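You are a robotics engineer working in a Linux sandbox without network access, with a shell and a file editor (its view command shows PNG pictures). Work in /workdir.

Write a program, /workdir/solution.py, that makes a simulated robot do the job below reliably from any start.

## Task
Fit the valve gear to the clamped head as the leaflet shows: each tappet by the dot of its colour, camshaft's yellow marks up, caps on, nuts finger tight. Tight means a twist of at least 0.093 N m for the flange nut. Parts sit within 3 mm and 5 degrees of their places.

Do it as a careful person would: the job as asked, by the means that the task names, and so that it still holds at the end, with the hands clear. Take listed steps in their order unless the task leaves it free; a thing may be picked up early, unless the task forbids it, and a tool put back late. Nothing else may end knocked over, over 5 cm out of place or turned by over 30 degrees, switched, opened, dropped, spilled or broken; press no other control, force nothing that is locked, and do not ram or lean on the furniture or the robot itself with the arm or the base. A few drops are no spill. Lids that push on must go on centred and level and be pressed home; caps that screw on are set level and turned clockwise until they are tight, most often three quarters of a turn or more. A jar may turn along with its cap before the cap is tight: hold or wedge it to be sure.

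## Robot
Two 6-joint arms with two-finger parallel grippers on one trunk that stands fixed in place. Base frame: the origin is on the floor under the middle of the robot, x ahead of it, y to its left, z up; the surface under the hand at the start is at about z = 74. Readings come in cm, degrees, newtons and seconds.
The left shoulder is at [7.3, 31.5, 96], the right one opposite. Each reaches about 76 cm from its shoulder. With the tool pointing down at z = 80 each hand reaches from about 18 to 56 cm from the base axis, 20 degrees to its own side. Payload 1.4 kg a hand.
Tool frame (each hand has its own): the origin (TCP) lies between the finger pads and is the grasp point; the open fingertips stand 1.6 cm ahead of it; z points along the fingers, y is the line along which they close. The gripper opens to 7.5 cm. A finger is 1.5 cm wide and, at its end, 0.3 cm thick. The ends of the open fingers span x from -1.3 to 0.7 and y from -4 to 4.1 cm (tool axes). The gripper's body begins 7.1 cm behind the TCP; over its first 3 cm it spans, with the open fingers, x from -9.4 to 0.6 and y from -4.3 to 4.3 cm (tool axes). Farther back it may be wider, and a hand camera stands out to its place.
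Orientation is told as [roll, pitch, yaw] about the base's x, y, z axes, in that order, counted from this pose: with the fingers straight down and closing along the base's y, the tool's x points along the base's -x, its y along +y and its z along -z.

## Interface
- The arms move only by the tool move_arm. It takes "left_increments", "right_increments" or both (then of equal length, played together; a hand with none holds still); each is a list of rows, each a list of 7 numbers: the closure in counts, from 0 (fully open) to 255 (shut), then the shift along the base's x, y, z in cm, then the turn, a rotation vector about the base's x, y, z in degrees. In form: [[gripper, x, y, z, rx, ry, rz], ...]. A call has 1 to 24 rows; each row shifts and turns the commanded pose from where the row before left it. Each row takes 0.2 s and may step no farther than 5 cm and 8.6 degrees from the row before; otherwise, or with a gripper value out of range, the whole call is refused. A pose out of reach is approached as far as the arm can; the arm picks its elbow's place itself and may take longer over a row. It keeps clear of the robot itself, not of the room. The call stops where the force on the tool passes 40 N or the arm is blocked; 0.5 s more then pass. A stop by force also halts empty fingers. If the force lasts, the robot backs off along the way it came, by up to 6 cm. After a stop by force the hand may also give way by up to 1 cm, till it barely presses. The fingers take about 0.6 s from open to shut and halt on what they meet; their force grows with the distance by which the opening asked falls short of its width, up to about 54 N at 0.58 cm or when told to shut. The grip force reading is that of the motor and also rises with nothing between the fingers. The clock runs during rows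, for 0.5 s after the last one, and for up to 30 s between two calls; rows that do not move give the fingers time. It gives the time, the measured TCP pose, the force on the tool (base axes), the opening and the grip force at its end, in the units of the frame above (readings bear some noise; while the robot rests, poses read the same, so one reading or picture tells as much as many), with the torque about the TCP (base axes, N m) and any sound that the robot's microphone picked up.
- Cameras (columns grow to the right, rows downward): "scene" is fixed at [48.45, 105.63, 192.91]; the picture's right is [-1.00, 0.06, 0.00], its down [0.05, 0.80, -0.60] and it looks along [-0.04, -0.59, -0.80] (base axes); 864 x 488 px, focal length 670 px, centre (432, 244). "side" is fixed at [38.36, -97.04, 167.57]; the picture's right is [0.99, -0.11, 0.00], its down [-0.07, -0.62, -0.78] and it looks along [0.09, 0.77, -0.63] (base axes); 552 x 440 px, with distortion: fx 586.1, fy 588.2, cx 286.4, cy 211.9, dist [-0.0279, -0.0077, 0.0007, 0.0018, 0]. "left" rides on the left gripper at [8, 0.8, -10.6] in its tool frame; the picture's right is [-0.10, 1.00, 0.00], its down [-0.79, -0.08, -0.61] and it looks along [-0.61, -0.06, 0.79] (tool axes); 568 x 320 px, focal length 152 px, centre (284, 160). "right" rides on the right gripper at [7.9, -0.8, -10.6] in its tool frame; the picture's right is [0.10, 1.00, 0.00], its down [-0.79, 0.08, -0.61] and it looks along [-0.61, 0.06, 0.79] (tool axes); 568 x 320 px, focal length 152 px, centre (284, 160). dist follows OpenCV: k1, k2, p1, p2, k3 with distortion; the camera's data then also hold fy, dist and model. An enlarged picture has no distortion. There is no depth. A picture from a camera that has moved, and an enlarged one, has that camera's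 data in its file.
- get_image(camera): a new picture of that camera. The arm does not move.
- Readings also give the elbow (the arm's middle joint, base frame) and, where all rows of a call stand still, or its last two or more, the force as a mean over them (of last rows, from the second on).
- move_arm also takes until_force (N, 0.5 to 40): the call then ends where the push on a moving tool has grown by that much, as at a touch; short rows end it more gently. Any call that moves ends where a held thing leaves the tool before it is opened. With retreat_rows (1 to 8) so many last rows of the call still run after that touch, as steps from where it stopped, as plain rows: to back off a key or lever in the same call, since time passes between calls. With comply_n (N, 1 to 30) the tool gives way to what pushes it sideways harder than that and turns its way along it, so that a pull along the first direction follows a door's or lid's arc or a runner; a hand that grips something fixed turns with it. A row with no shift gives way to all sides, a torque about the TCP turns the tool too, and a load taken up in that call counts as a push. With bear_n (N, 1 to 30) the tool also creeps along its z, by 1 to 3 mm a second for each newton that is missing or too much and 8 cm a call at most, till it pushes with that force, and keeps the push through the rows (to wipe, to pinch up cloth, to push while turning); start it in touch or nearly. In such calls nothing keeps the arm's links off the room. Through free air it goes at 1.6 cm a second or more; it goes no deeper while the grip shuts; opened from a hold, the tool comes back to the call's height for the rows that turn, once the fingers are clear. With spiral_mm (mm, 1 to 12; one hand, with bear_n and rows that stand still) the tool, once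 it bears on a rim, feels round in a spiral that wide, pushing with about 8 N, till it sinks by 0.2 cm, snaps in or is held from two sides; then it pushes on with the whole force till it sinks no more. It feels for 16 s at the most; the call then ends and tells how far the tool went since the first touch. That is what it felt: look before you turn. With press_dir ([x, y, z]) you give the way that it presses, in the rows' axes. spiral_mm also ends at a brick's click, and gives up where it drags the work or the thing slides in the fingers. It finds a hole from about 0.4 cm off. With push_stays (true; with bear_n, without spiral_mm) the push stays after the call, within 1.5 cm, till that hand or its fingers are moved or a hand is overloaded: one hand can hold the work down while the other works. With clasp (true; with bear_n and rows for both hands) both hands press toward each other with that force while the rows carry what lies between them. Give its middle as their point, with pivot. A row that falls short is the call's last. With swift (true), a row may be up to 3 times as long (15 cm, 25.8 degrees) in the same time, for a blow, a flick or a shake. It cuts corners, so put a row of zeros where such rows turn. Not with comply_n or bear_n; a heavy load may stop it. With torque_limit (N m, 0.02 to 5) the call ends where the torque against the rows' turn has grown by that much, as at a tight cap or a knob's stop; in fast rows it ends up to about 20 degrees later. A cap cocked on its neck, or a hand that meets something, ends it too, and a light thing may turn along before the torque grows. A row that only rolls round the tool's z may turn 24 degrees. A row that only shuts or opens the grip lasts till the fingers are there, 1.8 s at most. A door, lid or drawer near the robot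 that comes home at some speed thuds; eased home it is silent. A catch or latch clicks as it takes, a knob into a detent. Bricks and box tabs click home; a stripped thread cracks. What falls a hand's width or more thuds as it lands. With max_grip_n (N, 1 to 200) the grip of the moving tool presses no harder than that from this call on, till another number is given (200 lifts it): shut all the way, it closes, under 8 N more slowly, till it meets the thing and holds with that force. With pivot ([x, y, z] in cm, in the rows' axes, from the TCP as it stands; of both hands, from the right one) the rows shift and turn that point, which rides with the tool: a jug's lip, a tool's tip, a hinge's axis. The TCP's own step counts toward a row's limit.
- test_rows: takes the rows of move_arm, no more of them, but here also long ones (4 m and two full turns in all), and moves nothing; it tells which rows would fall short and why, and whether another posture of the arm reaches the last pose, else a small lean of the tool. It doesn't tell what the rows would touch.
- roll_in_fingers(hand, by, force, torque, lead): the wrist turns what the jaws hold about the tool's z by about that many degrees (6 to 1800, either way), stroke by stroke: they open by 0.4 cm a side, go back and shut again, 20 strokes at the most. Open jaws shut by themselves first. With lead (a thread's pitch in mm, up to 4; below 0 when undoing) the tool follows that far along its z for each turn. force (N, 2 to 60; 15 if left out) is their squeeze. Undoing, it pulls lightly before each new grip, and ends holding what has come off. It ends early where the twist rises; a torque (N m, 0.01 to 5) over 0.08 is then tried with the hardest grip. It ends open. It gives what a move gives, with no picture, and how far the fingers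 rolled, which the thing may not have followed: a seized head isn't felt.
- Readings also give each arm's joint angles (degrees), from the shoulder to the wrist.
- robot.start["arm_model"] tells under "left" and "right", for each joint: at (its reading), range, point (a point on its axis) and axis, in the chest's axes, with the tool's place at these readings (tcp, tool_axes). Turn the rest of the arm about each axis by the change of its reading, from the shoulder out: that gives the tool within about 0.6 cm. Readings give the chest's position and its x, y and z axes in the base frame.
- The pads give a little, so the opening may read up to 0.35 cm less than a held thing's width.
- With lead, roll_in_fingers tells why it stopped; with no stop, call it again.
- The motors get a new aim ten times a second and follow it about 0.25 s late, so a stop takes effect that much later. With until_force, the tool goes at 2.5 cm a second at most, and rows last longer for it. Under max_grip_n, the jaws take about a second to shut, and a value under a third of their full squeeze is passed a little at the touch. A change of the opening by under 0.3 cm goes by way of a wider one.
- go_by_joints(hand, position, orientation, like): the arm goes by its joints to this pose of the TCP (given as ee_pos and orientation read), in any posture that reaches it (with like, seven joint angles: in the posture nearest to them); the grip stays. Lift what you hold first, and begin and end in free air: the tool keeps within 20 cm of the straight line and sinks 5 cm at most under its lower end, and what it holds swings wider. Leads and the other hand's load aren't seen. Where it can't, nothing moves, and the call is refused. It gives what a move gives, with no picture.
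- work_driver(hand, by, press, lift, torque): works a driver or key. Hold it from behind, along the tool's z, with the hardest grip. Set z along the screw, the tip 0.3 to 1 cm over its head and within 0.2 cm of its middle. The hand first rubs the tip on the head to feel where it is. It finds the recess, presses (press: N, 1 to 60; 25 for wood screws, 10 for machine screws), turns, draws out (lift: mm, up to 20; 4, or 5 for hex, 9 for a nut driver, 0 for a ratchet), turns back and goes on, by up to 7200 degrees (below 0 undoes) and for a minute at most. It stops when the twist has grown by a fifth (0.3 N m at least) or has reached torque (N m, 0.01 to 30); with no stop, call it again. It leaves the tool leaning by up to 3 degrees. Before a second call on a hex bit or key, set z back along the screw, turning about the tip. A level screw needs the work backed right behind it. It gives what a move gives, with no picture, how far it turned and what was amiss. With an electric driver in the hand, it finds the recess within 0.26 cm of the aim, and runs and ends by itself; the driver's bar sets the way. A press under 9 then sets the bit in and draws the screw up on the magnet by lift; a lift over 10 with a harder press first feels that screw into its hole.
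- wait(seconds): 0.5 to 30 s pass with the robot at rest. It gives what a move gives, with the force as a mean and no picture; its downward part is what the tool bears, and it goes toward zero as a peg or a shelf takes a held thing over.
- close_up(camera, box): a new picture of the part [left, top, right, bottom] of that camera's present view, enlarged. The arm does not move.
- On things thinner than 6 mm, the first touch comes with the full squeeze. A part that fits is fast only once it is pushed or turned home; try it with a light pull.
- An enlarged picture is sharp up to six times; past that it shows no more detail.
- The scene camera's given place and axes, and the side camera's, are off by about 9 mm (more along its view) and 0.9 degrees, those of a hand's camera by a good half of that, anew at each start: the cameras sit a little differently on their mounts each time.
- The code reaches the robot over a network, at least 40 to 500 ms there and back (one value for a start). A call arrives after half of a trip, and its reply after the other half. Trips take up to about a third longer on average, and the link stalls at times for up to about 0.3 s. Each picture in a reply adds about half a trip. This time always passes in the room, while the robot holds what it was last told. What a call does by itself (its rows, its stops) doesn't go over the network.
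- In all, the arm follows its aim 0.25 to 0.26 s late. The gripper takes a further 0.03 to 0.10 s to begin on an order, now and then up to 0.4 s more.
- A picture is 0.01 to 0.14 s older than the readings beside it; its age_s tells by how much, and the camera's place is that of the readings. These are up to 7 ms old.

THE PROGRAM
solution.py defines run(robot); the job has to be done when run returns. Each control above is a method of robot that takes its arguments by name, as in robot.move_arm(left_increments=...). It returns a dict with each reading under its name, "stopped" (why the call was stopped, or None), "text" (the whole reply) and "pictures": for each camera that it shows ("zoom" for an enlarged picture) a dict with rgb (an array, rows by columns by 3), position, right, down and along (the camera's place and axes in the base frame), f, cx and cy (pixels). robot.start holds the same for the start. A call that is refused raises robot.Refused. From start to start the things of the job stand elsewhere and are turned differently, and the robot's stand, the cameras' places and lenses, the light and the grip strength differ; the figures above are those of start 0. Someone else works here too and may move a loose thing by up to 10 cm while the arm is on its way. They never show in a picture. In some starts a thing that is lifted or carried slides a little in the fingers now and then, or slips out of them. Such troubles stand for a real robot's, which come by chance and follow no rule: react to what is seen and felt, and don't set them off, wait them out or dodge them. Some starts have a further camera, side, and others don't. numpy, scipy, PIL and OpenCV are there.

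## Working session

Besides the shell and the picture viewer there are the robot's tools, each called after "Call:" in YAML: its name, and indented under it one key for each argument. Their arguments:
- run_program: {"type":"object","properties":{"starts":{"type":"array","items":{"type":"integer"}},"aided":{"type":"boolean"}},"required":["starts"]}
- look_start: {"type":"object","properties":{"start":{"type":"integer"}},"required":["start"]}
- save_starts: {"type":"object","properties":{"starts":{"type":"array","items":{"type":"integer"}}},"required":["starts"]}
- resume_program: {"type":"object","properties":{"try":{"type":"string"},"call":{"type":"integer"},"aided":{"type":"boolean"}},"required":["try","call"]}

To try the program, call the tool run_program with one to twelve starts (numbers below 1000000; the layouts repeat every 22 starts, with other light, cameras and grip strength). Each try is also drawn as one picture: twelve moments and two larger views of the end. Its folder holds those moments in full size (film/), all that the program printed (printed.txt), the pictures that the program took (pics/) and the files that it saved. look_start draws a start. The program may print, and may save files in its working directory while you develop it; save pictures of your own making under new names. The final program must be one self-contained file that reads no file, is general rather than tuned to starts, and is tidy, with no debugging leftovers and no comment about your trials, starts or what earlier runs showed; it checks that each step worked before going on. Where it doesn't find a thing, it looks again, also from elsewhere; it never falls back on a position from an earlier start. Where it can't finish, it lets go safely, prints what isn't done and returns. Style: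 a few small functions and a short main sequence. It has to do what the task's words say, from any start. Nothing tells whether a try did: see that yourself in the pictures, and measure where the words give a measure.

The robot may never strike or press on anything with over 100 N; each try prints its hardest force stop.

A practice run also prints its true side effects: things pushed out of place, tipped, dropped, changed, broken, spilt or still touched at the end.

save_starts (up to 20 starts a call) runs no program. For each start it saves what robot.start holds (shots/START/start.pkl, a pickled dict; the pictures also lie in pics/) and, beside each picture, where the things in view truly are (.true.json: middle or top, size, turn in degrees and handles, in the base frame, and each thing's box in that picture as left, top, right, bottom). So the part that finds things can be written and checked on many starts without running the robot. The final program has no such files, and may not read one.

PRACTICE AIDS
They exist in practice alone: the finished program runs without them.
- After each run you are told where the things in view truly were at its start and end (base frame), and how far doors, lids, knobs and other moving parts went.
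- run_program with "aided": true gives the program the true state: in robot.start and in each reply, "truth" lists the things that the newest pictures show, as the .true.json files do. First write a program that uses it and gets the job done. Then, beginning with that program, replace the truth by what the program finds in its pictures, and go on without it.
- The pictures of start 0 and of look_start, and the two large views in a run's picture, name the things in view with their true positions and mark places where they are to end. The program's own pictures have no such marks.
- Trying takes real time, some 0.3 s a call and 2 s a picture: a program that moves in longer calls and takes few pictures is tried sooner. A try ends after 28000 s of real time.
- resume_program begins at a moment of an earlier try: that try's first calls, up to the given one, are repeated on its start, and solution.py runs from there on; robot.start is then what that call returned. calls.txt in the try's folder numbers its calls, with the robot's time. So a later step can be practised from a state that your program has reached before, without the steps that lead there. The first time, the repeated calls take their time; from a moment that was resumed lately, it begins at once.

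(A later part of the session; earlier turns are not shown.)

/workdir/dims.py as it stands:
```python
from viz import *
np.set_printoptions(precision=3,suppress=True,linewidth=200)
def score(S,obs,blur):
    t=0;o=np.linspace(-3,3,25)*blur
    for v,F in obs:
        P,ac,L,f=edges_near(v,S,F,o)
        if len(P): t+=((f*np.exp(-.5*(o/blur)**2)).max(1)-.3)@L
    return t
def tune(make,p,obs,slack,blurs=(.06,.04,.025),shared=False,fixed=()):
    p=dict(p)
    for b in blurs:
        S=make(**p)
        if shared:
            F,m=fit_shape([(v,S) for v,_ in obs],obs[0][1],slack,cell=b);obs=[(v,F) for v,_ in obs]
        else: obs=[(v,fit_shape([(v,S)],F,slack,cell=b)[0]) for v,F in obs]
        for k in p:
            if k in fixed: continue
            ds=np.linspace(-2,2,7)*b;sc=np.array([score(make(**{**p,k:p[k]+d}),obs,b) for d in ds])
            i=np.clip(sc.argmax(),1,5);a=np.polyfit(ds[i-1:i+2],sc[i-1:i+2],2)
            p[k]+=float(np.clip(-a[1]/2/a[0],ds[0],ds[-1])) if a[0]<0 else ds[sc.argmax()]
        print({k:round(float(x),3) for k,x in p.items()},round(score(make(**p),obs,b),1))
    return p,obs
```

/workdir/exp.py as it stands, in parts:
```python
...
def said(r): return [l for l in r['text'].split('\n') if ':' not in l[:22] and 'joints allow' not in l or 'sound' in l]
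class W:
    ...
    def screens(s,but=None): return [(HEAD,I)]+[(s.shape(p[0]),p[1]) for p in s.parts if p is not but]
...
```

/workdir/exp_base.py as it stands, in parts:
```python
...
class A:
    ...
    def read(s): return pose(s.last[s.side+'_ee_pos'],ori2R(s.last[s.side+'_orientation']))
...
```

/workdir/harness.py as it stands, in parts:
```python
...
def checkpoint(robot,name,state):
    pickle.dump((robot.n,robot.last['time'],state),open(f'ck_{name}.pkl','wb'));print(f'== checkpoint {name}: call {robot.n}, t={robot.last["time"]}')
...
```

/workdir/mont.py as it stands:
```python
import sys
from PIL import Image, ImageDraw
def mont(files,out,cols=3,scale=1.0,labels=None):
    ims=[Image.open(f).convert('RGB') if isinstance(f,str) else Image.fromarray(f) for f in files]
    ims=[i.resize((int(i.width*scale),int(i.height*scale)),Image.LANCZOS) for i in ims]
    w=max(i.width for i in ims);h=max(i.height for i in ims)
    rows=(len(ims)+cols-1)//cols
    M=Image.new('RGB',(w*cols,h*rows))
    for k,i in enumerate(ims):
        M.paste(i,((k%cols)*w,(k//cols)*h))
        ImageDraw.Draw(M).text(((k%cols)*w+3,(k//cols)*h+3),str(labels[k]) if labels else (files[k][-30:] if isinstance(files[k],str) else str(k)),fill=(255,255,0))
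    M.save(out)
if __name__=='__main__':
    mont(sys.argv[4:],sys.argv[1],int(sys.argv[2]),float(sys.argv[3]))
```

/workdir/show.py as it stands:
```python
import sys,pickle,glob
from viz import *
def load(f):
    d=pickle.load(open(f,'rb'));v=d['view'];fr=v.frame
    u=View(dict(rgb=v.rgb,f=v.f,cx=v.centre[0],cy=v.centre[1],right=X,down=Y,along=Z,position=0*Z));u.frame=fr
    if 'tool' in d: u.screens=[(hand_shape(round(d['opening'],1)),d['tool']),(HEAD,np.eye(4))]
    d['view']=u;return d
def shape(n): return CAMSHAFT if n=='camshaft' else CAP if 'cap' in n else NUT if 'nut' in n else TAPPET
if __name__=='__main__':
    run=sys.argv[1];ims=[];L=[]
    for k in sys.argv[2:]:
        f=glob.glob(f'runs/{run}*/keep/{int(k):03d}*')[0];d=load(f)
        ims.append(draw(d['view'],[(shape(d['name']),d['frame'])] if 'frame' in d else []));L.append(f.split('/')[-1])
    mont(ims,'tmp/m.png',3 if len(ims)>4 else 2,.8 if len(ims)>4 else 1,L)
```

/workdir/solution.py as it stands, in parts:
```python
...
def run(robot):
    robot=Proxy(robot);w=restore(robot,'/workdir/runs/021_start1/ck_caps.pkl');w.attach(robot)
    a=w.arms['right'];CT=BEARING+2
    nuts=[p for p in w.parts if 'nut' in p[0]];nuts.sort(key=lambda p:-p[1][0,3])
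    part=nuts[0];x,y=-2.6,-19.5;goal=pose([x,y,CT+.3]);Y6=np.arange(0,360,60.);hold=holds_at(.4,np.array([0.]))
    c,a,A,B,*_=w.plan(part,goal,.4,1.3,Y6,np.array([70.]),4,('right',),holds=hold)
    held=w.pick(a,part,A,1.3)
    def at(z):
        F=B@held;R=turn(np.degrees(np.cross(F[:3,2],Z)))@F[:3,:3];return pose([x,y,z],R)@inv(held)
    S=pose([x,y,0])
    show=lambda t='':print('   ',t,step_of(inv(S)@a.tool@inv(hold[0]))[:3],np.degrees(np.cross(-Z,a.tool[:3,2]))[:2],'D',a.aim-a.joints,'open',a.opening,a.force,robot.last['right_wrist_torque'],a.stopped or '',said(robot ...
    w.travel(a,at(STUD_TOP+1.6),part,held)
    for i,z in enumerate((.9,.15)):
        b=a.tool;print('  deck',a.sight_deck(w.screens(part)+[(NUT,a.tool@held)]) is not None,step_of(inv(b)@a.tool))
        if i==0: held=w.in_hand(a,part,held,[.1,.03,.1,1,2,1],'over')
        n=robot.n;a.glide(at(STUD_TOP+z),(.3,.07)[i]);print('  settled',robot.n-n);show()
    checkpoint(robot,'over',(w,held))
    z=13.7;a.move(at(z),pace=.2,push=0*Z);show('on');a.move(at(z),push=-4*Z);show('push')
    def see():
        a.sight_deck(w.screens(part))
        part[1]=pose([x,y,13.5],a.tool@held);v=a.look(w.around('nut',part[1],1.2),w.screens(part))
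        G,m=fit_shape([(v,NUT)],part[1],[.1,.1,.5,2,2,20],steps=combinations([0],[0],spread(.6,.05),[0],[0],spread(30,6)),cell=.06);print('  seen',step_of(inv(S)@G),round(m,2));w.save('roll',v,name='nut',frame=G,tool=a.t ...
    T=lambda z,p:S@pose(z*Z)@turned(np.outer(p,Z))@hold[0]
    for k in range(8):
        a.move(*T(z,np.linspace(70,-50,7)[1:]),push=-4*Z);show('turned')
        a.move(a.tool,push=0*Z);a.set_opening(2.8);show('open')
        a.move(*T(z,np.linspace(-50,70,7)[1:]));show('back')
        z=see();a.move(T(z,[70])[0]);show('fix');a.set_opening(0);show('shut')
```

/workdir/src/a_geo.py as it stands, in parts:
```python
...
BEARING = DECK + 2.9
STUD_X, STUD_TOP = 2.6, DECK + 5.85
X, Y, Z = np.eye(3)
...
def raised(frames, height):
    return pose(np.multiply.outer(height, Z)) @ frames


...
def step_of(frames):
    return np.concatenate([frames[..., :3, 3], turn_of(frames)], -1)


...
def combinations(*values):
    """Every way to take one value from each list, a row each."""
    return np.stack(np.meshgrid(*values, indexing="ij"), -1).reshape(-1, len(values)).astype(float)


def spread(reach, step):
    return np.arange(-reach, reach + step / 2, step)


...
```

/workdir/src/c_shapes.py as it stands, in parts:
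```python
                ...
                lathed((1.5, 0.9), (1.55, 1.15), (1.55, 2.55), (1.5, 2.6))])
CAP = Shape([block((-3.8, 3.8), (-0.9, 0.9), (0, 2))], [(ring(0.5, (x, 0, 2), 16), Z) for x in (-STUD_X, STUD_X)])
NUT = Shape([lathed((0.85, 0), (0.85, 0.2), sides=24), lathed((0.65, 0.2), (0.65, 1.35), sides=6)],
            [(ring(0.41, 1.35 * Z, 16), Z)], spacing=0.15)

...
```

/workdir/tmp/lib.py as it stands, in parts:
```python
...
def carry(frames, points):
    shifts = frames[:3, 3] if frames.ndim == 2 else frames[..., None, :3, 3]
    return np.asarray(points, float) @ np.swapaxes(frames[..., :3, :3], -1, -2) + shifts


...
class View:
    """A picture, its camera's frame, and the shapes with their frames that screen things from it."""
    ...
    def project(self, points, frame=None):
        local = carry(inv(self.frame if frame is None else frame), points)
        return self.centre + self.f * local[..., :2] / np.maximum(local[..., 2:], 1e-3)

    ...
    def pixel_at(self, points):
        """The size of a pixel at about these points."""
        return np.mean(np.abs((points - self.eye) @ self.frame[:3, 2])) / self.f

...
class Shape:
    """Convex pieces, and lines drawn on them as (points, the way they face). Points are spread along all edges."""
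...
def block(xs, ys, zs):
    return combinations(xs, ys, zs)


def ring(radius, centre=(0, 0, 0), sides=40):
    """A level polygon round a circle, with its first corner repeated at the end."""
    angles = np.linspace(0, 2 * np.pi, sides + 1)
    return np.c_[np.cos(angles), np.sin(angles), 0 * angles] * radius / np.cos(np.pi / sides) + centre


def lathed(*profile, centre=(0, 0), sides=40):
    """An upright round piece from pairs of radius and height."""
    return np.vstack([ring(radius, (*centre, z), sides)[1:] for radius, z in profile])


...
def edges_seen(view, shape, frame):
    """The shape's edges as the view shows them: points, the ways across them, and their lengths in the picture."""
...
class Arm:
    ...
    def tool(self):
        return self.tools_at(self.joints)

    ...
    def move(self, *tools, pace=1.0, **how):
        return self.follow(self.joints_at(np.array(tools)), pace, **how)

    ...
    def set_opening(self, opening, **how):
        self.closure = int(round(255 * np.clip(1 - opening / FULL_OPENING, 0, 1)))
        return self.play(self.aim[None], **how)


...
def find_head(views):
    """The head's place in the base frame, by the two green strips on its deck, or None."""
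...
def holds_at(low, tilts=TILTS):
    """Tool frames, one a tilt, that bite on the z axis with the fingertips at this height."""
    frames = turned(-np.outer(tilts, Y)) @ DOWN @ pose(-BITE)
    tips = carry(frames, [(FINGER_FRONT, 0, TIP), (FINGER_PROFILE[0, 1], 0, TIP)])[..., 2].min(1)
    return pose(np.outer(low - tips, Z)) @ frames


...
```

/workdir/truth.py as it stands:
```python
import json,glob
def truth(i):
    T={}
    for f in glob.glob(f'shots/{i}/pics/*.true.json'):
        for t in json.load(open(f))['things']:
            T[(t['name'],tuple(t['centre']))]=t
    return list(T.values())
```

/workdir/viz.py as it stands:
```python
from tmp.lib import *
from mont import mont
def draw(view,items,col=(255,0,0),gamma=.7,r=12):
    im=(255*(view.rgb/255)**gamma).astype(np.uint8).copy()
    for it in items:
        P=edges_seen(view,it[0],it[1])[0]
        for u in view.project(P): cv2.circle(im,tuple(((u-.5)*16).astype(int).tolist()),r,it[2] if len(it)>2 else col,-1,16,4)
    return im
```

Call:
resume_program:
  try: "021_start1"
  call: 220

```text
start 1: the program ran to its end; ended at 535 s after 81 calls; force stops 0; side effects: cam nut4 is still touched; picture: runs/025_start1/film.png
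truly, at the start (base frame, cm): camshaft middle [26.5, -0.7, 77.9], turned -90.0 degrees; silver tappet middle [27.0, 26.5, 75.3], turned -16.0 degrees; black tappet middle [37.2, 45.1, 75.3], turned 73.0 degrees; black tappet middle [45.6, 25.0, 75.3], turned -95.0 degrees; silver tappet middle [32.0, 34.4, 75.3], turned -74.0 degrees; silver tappet middle [47.6, 36.1, 75.3], turned -65.0 degrees; black tappet middle [37.8, 29.8, 75.3], turned -94.0 degrees; black tappet middle [55.8, 30.7, 75.3], turned 73.0 degrees; silver tappet middle [56.8, 20.6, 75.3], turned -159.0 degrees; camshaft cap middle [45.2, -36.0, 75.0], turned -16.0 degrees; camshaft cap middle [61.0, -29.6, 75.0], turned -145.0 degrees; camshaft cap middle [51.4, -44.5, 75.0], turned 6.0 degrees; flange nut middle [25.3, -27.6, 74.7], turned 5.0 degrees; flange nut middle [37.5, -31.3, 74.7], turned 115.0 degrees; flange nut middle [29.0, -33.1, 74.7], turned 139.0 degrees; flange nut middle [37.6, -38.5, 74.7], turned -179.0 degrees
truly, at the end (base frame, cm): camshaft middle [43.5, -0.7, 85.0], turned -90.0 degrees; silver tappet middle [27.0, 26.5, 75.3], turned -16.0 degrees; black tappet middle [37.2, 45.1, 75.3], turned 73.0 degrees; black tappet middle [45.6, 25.0, 75.3], turned -95.0 degrees; silver tappet middle [32.0, 34.4, 75.3], turned -74.0 degrees; silver tappet middle [47.6, 36.1, 75.3], turned -65.0 degrees; black tappet middle [37.8, 29.8, 75.3], turned -94.0 degrees; black tappet middle [55.8, 30.7, 75.3], turned 73.0 degrees; silver tappet middle [56.8, 20.6, 75.3], turned -159.0 degrees; camshaft cap middle [43.5, 0.0, 86.0], turned -90.0 degrees; camshaft cap middle [61.0, -29.6, 75.0], turned -145.0 degrees; camshaft cap middle [43.5, -19.4, 86.0], turned 90.0 degrees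; flange nut middle [25.3, -27.6, 74.7], turned 5.0 degrees; flange nut middle [37.5, -31.3, 74.7], turned 115.0 degrees; flange nut middle [29.0, -33.1, 74.7], turned 139.0 degrees; flange nut middle [40.8, -19.5, 88.1], turned 70.0 degrees
 [ 1.7 -0.1 -0.4] [-0.02, 0.01, -0.02]  []
  seen [  0.    -0.02  13.75   0.3    1.64 -56.93] 0.49
    fix [ 0.08 -0.05 13.74] [ 0.13 -0.2 ] D [-0.11 -0.14  0.1  -0.09  0.19 -0.05] open 2.81 [ 2.   0.4 -0.2] [-0.04, 0.0, 0.01]  []
    shut [-0.04 -0.02 13.72] [ 0.29 -0.05] D [-0.12 -0.   -0.14 -0.07 -0.02 -0.06] open 1.2 [2.1 0.  0.3] [-0.11, 0.18, 0.01]  []
    turned [ 0.05 -0.2  13.62] [-0.71 -0.12] D [-0.2   0.62  0.77 -0.27 -0.3   0.16] open 1.2 [0.3 0.2 2.1] [0.11, -0.09, 0.02]  []
    open [ 0.1  -0.21 13.68] [-0.81 -0.32] D [-0.17 -0.15  0.13 -0.1  -0.03 -0.01] open 2.8 [-0.2 -0.3 -0.1] [0.03, -0.01, 0.0]  []
    back [-0.16  0.09 13.66] [0.07 0.01] D [ 0.1  -0.22  0.   -0.08  0.14 -0.29] open 2.8 [ 0.7 -0.9 -0.3] [0.05, -0.03, -0.01]  []
  seen [ -0.16   0.05  13.54   0.98   0.05 -49.41] 0.93
    fix [ 0.14 -0.01 13.61] [ 0.28 -0.36] D [-0.1   0.35 -0.18 -0.07 -0.08 -0.14] open 2.8 [-0.2  0.4  0.5] [0.01, -0.01, -0.03]  []
    shut [-0.05 -0.01 13.6 ] [0.45 0.11] D [-0.06  0.34 -0.21 -0.42 -0.42 -0.09] open 1.2 [-4.8 -0.3 -0.1] [-0.01, -0.04, 0.01]  []
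    turned [ 0.11 -0.27 13.51] [-0.51 -0.34] D [ 0.01  0.81  0.69 -0.12 -0.46  0.36] open 1.2 [3.  0.1 4. ] [-0.04, 0.17, 0.03]  []
    open [ 0.13 -0.35 13.58] [-0.51 -0.34] D [-0.02 -0.22  0.23 -0.31 -0.17  0.13] open 2.8 [-0.5  0.8  0. ] [0.0, 0.02, -0.02]  []
    back [-0.    0.16 13.62] [-0.01  0.05] D [ 0.08 -0.31  0.26 -0.25  0.16 -0.22] open 2.8 [1.6 0.8 0.3] [-0.02, 0.03, -0.01]  []
  seen [ -0.02   0.    13.74  -0.11   0.08 -32.25] 0.4
    fix [-0.12 -0.06 13.67] [-0.12  0.3 ] D [-0.15 -0.3   0.12  0.13  0.2  -0.18] open 2.8 [0.7 0.8 0.4] [0.01, -0.04, -0.01]  []
    shut [-0.12 -0.14 13.76] [0.04 0.14] D [ 0.02  0.   -0.1   0.24  0.11 -0.12] open 1.2 [ 1.1  1.5 -0.2] [-0.1, -0.01, -0.03]  []
    turned [ 0.03 -0.22 13.7 ] [-0.28 -0.01] D [ 0.06  0.69  0.78 -0.38 -0.61  0.21] open 1.2 [-0.8  0.7  2.4] [0.0, 0.07, 0.05]  []
    open [ 0.09 -0.29 13.78] [-0.37 -0.21] D [-0.08 -0.11  0.12 -0.13  0.1   0.08] open 2.8 [ 0.2  0.4 -0.3] [0.07, -0.03, 0.01]  []
    back [-0.02 -0.01 13.79] [ 0.15 -0.12] D [ 0.17 -0.21  0.09 -0.13  0.14 -0.23] open 2.8 [1.9 1.4 1. ] [0.01, -0.01, 0.01]  []
  seen [ -0.16   0.02  13.4    0.97  -0.25 -50.16] 0.95
    fix [-0.12 -0.08 13.4 ] [0.   0.05] D [-0.09  0.36  0.03 -0.14  0.19 -0.17] open 2.8 [-0.6 -0.8 -0.3] [0.0, 0.0, -0.03]  []
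    shut [-0.11 -0.12 13.41] [0.   0.05] D [-0.02  0.37  0.04 -0.16  0.2  -0.2 ] open 1.2 [-0.2  0.9  0.7] [0.0, -0.07, 0.02]  []
```

```bash
cd /workdir && grep -E "seen|settled|on |push" runs/025_start1/printed.txt | cut -c1-150; ls runs/025_start1/keep | tr '\n' ' '; python3 show.py 025 38 39 40 41 42 43 44 45
```

```text
  settled 3
  settled 5
    on [-0.14 -0.12 13.71] [-0.67  0.28] D [ 0.15  0.27  0.25 -0.47 -0.29  0.29] open 1.51 [-0.9 -0.1  0.5] [-0.03, 0.02, 0.02]  []
    push [-0.17 -0.02 13.56] [-0.63  0.14] D [ 0.01  1.23  0.55 -0.41  0.49 -0.11] open 1.51 [-0.4  0.1  4.6] [0.09, -0.08, 0.0]  []
  seen [ -0.15   0.01  13.73   1.07   0.02 -43.23] 0.93
  seen [ -0.01   0.01  13.88  -0.29   2.34 -38.82] 0.47
  seen [ -0.05   0.02  13.46   1.33   1.95 -50.22] 0.49
  seen [ -0.04   0.01  13.87   0.08   2.79 -46.16] 0.47
  seen [  0.    -0.02  13.75   0.3    1.64 -56.93] 0.49
  seen [ -0.16   0.05  13.54   0.98   0.05 -49.41] 0.93
  seen [ -0.02   0.    13.74  -0.11   0.08 -32.25] 0.4
  seen [ -0.16   0.02  13.4    0.97  -0.25 -50.16] 0.95
034_hover.pkl 035_near.pkl 036_grasp.pkl 037_over.pkl 038_roll.pkl 039_roll.pkl 040_roll.pkl 041_roll.pkl 042_roll.pkl 043_roll.pkl 044_roll.pkl 045_roll.pkl 
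```

View /workdir/tmp/m.png

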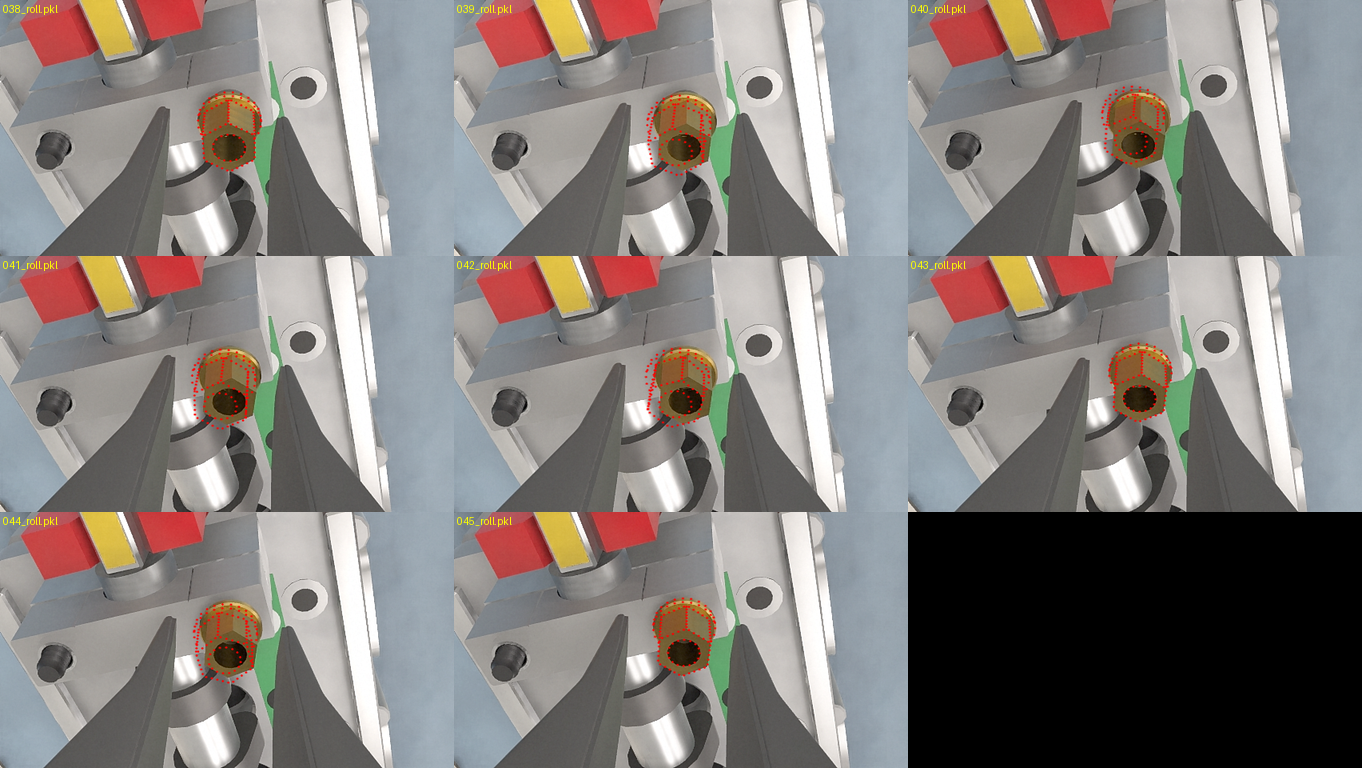

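```bash
cd /workdir && cat >> viz.py <<'E'
def crop(v,F,S,c=1.,half=2.3,px=220,every=1):
    im=(255*(v.rgb/255)**.7).astype(np.uint8);u=v.project(carry(F,[0,0,c]));k=px/(half/v.pixel_at(F[:3,3]))
    M=np.float32([[k,0,px-k*u[0]],[0,k,px-k*u[1]]]);im=cv2.warpAffine(im,M,(2*px,2*px),flags=cv2.INTER_CUBIC)
    for q in v.project(edges_seen(v,S,F)[0])[::every]: cv2.circle(im,tuple((((q-.5)*k+M[:,2])*16).astype(int).tolist()),14,(255,0,0),-1,16,4)
    return im
E
sed -i 's/^    return imdef crop/    return im\ndef crop/' viz.py
cat > t8.py <<'E'
from show import *
from dims import tune
obs=[]
for f in sorted(glob.glob('runs/02[25]*/keep/*near*')+glob.glob('runs/02[25]*/keep/*hover*')+glob.glob('runs/025*/keep/04[35]*')+glob.glob('runs/023*/keep/041*')):
    d=load(f);d['view'].screens=d['view'].screens[:1];obs.append((d['view'],d['frame']))
def make(r,t,c,af,h,hole):
    return Shape([lathed((r,0),(r,t),(.7,c),sides=24),lathed((af,c),(af,h),sides=6)],[(ring(hole,h*Z,16),Z)],spacing=.12)
p,o=tune(make,dict(r=.85,t=.12,c=.25,af=.65,h=1.35,hole=.41),obs,[.1,.1,.1,0,0,3],blurs=(.04,.03,.02))
S=make(**p);ims=[crop(v,F,S,.7,1.3,170) for v,F in o[:4]]
obs=[]
for f in sorted(glob.glob('runs/021*/keep/*near*')+glob.glob('runs/021*/keep/*hover*')+glob.glob('runs/021*/keep/*grasp*')):
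    d=load(f);obs.append((d['view'],d['frame']))
def make(l,w,h,sx,r):
    return Shape([block((-l,l),(-w,w),(0,h))],[(ring(r,(x,0,h),16),Z) for x in(-sx,sx)])
p,o=tune(make,dict(l=3.8,w=.9,h=2,sx=2.65,r=.5),obs,[.1,.1,.05,0,0,1],blurs=(.05,.035,.025))
S=make(**p);ims+=[crop(v,F,S,1,4,170) for v,F in o[:4]]
mont(ims,'tmp/m.png',4)
obs=[]
for f in sorted(glob.glob('runs/021*/keep/*seated*')+glob.glob('runs/021*/keep/*_in*')+glob.glob('runs/017*/keep/03[045]*')):
    d=load(f);d['view'].screens=d['view'].screens[:1];obs.append((d['view'],np.eye(4)))
def make(sx,top,r,c):
    return Shape([lathed((r,13),(r,top-c),(r-c,top),centre=(x,y),sides=16) for x in(-sx,sx) for y in PEDESTALS],spacing=.1)
p,o=tune(make,dict(sx=2.7,top=13.95,r=.38,c=.08),obs,[.05,.05,.02,0,0,0],blurs=(.06,.04,.025,.02))
E
python3 t8.py
```

```text
{'r': 0.855, 't': 0.04, 'c': 0.247, 'af': 0.65, 'h': 1.346, 'hole': 0.429} 72.9
{'r': 0.856, 't': 0.034, 'c': 0.234, 'af': 0.651, 'h': 1.34, 'hole': 0.428} 69.4
{'r': 0.857, 't': 0.028, 'c': 0.223, 'af': 0.652, 'h': 1.334, 'hole': 0.428} 62.2
{'l': 3.799, 'w': 0.903, 'h': 2.002, 'sx': 2.681, 'r': 0.457} 65.3
{'l': 3.797, 'w': 0.904, 'h': 2.0, 'sx': 2.709, 'r': 0.446} 64.1
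{'l': 3.797, 'w': 0.905, 'h': 1.998, 'sx': 2.709, 'r': 0.445} 59.9
{'sx': 2.688, 'top': 13.939, 'r': 0.396, 'c': 0.074} 24.4
{'sx': 2.687, 'top': 13.929, 'r': 0.389, 'c': 0.07} 21.1
{'sx': 2.683, 'top': 13.927, 'r': 0.383, 'c': 0.072} 14.4
{'sx': 2.682, 'top': 13.937, 'r': 0.383, 'c': 0.077} 11.1
```

View /workdir/tmp/m.png

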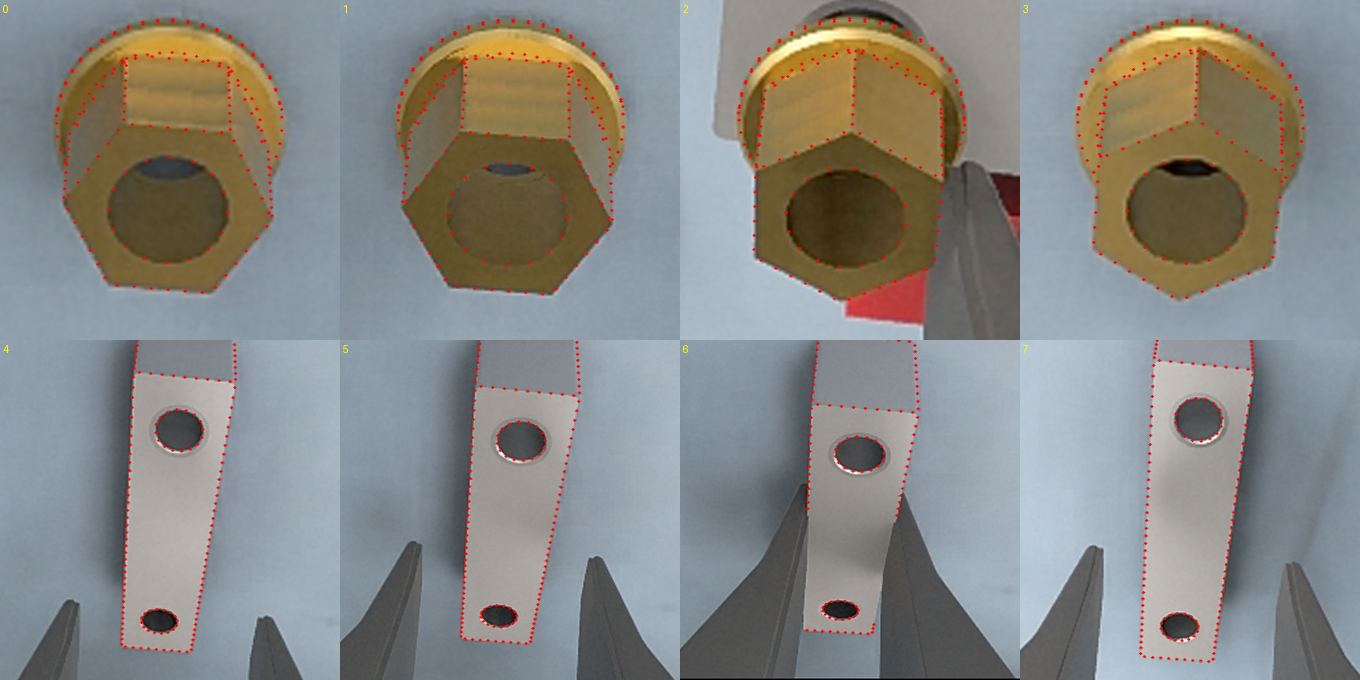

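```bash
cd /workdir && sed -i 's/STUD_X, STUD_TOP = 2.6,/STUD_X, STUD_TOP = 2.7,/' src/a_geo.py && sed -i 's/ring(0.5, (x, 0, 2), 16)/ring(0.45, (x, 0, 2), 16)/; s/lathed((0.85, 0), (0.85, 0.2), sides=24), lathed((0.65, 0.2), (0.65, 1.35), sides=6)/lathed((0.85, 0), (0.85, 0.18), sides=24), lathed((0.65, 0.2), (0.65, 1.34), sides=6)/; s/ring(0.41, 1.35 \* Z, 16)/ring(0.425, 1.34 * Z, 16)/' src/c_shapes.py && python3 -c "import dev;dev.load()"
python3 - <<'E'
s=open('/workdir/solution.py').read()
s=s.replace("x,y=-2.6,-19.5","x,y=-2.7,-19.5").replace("holds_at(.4,","holds_at(.55,").replace("np.array([70.])","np.array([80.])")
s=s.replace("steps=combinations([0],[0],spread(.6,.05),[0],[0],spread(30,6))","steps=combinations(spread(.1,.1),spread(.1,.1),spread(.6,.06),[0],[0],spread(30,6))")
s=s[:s.index("    for k in range(8):")]+'''    brief=lambda t:print('   ',t,step_of(inv(S)@a.tool@inv(hold[0]))[:3],'D5 %.2f'%(a.aim-a.joints)[5],'open',a.opening,'tz',robot.last['right_wrist_torque'][2],a.stopped or '',said(robot.last))
    for k in range(13):
        if z>13.1: a.move(*T(z,np.linspace(80,-100,10)[1:]),push=-3*Z*(k<2));brief('turned')
        else:
            for p in range(65,-101,-15): a.move(T(z,[p])[0],push=0*Z);brief(p)
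        a.set_opening(2.8);z-=.0625
        a.move(*T(z,np.linspace(-100,80,10)[1:]));brief('back')
        if k%3==2 or z<13.15: z=see()
        if k==9: checkpoint(robot,'late',(w,held,z))
        a.set_opening(0)
    a.set_opening(2.8);a.move(raised(a.tool,4))
'''
open('/workdir/solution.py','w').write(s)
E
```

```text
(no output)
```

Call:
resume_program:
  try: "021_start1"
  call: 220

```text
start 1: the program ran to its end; ended at 658 s after 125 calls; force stops 0; side effects: none; picture: runs/026_start1/film.png
truly, at the start (base frame, cm): camshaft middle [26.5, -0.7, 77.9], turned -90.0 degrees; silver tappet middle [27.0, 26.5, 75.3], turned -16.0 degrees; black tappet middle [37.2, 45.1, 75.3], turned 73.0 degrees; black tappet middle [45.6, 25.0, 75.3], turned -95.0 degrees; silver tappet middle [32.0, 34.4, 75.3], turned -74.0 degrees; silver tappet middle [47.6, 36.1, 75.3], turned -65.0 degrees; black tappet middle [37.8, 29.8, 75.3], turned -94.0 degrees; black tappet middle [55.8, 30.7, 75.3], turned 73.0 degrees; silver tappet middle [56.8, 20.6, 75.3], turned -159.0 degrees; camshaft cap middle [45.2, -36.0, 75.0], turned -16.0 degrees; camshaft cap middle [61.0, -29.6, 75.0], turned -145.0 degrees; camshaft cap middle [51.4, -44.5, 75.0], turned 6.0 degrees; flange nut middle [25.3, -27.6, 74.7], turned 5.0 degrees; flange nut middle [37.5, -31.3, 74.7], turned 115.0 degrees; flange nut middle [29.0, -33.1, 74.7], turned 139.0 degrees; flange nut middle [37.6, -38.5, 74.7], turned -179.0 degrees
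truly, at the end (base frame, cm): camshaft middle [43.5, -0.7, 85.0], turned -90.0 degrees; silver tappet middle [27.0, 26.5, 75.3], turned -16.0 degrees; black tappet middle [37.2, 45.1, 75.3], turned 73.0 degrees; black tappet middle [45.6, 25.0, 75.3], turned -95.0 degrees; silver tappet middle [32.0, 34.4, 75.3], turned -74.0 degrees; silver tappet middle [47.6, 36.1, 75.3], turned -65.0 degrees; black tappet middle [37.8, 29.8, 75.3], turned -94.0 degrees; black tappet middle [55.8, 30.7, 75.3], turned 73.0 degrees; silver tappet middle [56.8, 20.6, 75.3], turned -159.0 degrees; camshaft cap middle [43.5, 0.0, 86.0], turned -90.0 degrees; camshaft cap middle [61.0, -29.6, 75.0], turned -145.0 degrees; camshaft cap middle [43.5, -19.4, 86.0], turned 90.0 degrees; flange nut middle [25.3, -27.6, 74.7], turned 5.0 degrees; flange nut middle [37.5, -31.3, 74.7], turned 115.0 degrees; flange nut middle [29.0, -33.1, 74.7], turned 139.0 degrees; flange nut middle [40.8, -19.5, 87.6], turned -79.0 degrees
.02  0.09 13.58] D5 -0.19 open 2.81 tz 0.01  []
    turned [ 0.   -0.19 13.48] D5 0.59 open 1.2 tz 0.04  []
    back [ 0.02 -0.01 13.65] D5 -0.22 open 2.81 tz -0.01  []
    turned [ 0.09 -0.01 13.61] D5 0.48 open 1.22 tz 0.02  []
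    back [-0.05 -0.17 13.48] D5 -0.09 open 2.81 tz -0.03  []
  seen [ -0.05   0.03  13.61   0.19   0.29 -39.31] 0.92
    turned [ 0.05  0.09 13.43] D5 -0.18 open 1.22 tz 0.01  []
    back [-0.03  0.05 13.57] D5 -0.19 open 2.81 tz -0.02  []
    turned [ 0.06 -0.12 13.55] D5 0.10 open 1.2 tz 0.05  []
    back [-0.06 -0.03 13.46] D5 -0.23 open 2.8 tz -0.01  []
    turned [ 0.05 -0.04 13.4 ] D5 0.29 open 1.22 tz -0.01  []
    back [-0.03  0.   13.35] D5 -0.26 open 2.81 tz 0.0  []
  seen [ -0.08   0.05  13.43   0.29   0.34 -39.48] 0.94
    turned [ 0.06 -0.02 13.34] D5 0.59 open 1.22 tz 0.02  []
    back [-0.03  0.06 13.4 ] D5 -0.25 open 2.81 tz -0.02  []
    turned [ 0.03 -0.11 13.32] D5 0.34 open 1.2 tz 0.02  []
    back [-0.05  0.01 13.25] D5 -0.18 open 2.8 tz 0.01  []
    turned [ 0.08 -0.04 13.27] D5 0.24 open 1.22 tz 0.06  []
    back [-0.11 -0.01 13.35] D5 -0.23 open 2.81 tz -0.01  []
  seen [ -0.06   0.05  13.24   0.69   0.29 -39.72] 0.9
    turned [ 0.08 -0.03 13.32] D5 0.75 open 1.2 tz 0.02  []
    back [-0.03 -0.05 13.23] D5 -0.25 open 2.8 tz 0.0  []
== checkpoint late: call 311, t=584.5
    turned [ 0.07 -0.05 13.18] D5 0.40 open 1.2 tz 0.04  []
    back [-0.03  0.05 13.03] D5 -0.13 open 2.81 tz -0.01  []
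  seen [ -0.07   0.02  13.12   0.32   0.26 -39.34] 0.87
    turned [ 0.06 -0.17 13.04] D5 0.74 open 1.22 tz 0.03  []
    back [-0.07  0.   13.09] D5 -0.20 open 2.81 tz 0.0  []
  seen [ -0.06   0.01  13.05   0.37   0.41 -39.23] 0.89
    65 [-0.03 -0.15 13.06] D5 1.61 open 1.22 tz 0.12  []
    50 [ 0.01 -0.13 13.08] D5 2.18 open 1.23 tz 0.31  []
    35 [ 0.02 -0.11 13.08] D5 3.61 open 1.26 tz 0.49  []
    20 [ 0.16 -0.08 13.07] D5 3.06 open 1.36 tz 0.41  []
    5 [ 0.04 -0.13 13.08] D5 1.89 open 1.37 tz 0.21  []
    -10 [ 0.14 -0.12 13.08] D5 0.71 open 1.25 tz 0.01  []
    -25 [ 0.23 -0.17 13.11] D5 3.92 open 1.23 tz 0.49  []
    -40 [ 0.13 -0.15 13.09] D5 3.04 open 1.34 tz 0.41  []
    -55 [ 0.   -0.05 13.06] D5 2.12 open 1.37 tz 0.31  []
    -70 [ 0.15 -0.22 13.06] D5 0.93 open 1.27 tz 0.04  []
    -85 [ 0.12 -0.23 13.06] D5 3.17 open 1.22 tz 0.43  []
    -100 [ 0.09 -0.06 13.05] D5 3.18 open 1.34 tz 0.47  []
    back [-0.03 -0.05 12.99] D5 -0.28 open 2.84 tz 0.0  []
  seen [ -0.07   0.07  13.01   0.83   0.15 -19.4 ] 0.93
```

```bash
cd /workdir && python3 - <<'E'
from truth import truth
from mont import mont
from tmp.lib import *
import pickle
np.set_printoptions(precision=1,suppress=True,linewidth=200)
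for i in range(22):
    st=pickle.load(open(f'shots/{i}/start.pkl','rb'));H=find_head([View(p) for p in st['pictures'].values()])
    c=[t for t in truth(i) if t['name']=='camshaft'][0];print(i,H,c['centre'],c['yaw'],c['tilt'],len(truth(i)))
mont([f'shots/{i}/pics/000_scene.png' for i in (4,14,16,26)],'tmp/m.png',2,.85)
E
```

```text
0 [53.1 12.2 74. ] [36.5, 14.3, 77.9] -90.0 0 16
1 [43.   0.4 74. ] [26.5, -0.7, 77.9] -90.0 0 16
2 [38.3  0.2 74. ] [21.5, -0.7, 77.9] -90.0 0 16
3 [ 44.4 -26.6  74. ] [26.5, -25.7, 77.9] -90.0 0 16
4 [52.3  5.  74. ] [28.3, 9.1, 76.0] -96.0 91 16
5 [43.4  5.6 74. ] [26.5, 4.3, 77.9] -90.0 0 16
6 [54.5  0.2 74. ] [36.5, -0.7, 77.9] -90.0 0 16
7 [52.6  4.  74. ] [36.5, 4.3, 77.9] -90.0 0 16
8 [47.5 -0.3 74. ] [31.5, -0.7, 77.9] -90.0 0 16
9 [43.  -0.9 74. ] [26.5, -0.7, 77.9] -90.0 0 16
10 [57.7  0.4 74. ] [41.5, -0.7, 77.9] -90.0 0 16
11 [ 49.  -20.9  74. ] [31.5, -20.7, 77.9] -90.0 0 16
12 [49.1  0.5 74. ] [31.5, -0.7, 77.9] -90.0 0 16
13 [49.3  8.8 74. ] [31.5, 9.3, 77.9] -90.0 0 16
14 [47.3  5.2 74. ] [26.1, 4.7, 76.0] 89.0 1 16
15 [53.   3.3 74. ] [36.5, 4.3, 77.9] -90.0 0 16
16 [48.8  9.5 74. ] [25.4, 2.2, 76.0] -96.0 1 16
17 [43.5  8.8 74. ] [26.5, 9.3, 77.9] -90.0 0 16
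18 [ 48.6 -21.5  74. ] [31.5, -20.7, 77.9] -90.0 0 16
19 [47.4 19.6 74. ] [31.5, 19.3, 77.9] -90.0 0 16
20 [44.1  4.8 74. ] [26.5, 4.3, 77.9] -90.0 0 16
21 [53.2 14.5 74. ] [36.5, 14.3, 77.9] -90.0 0 16
```

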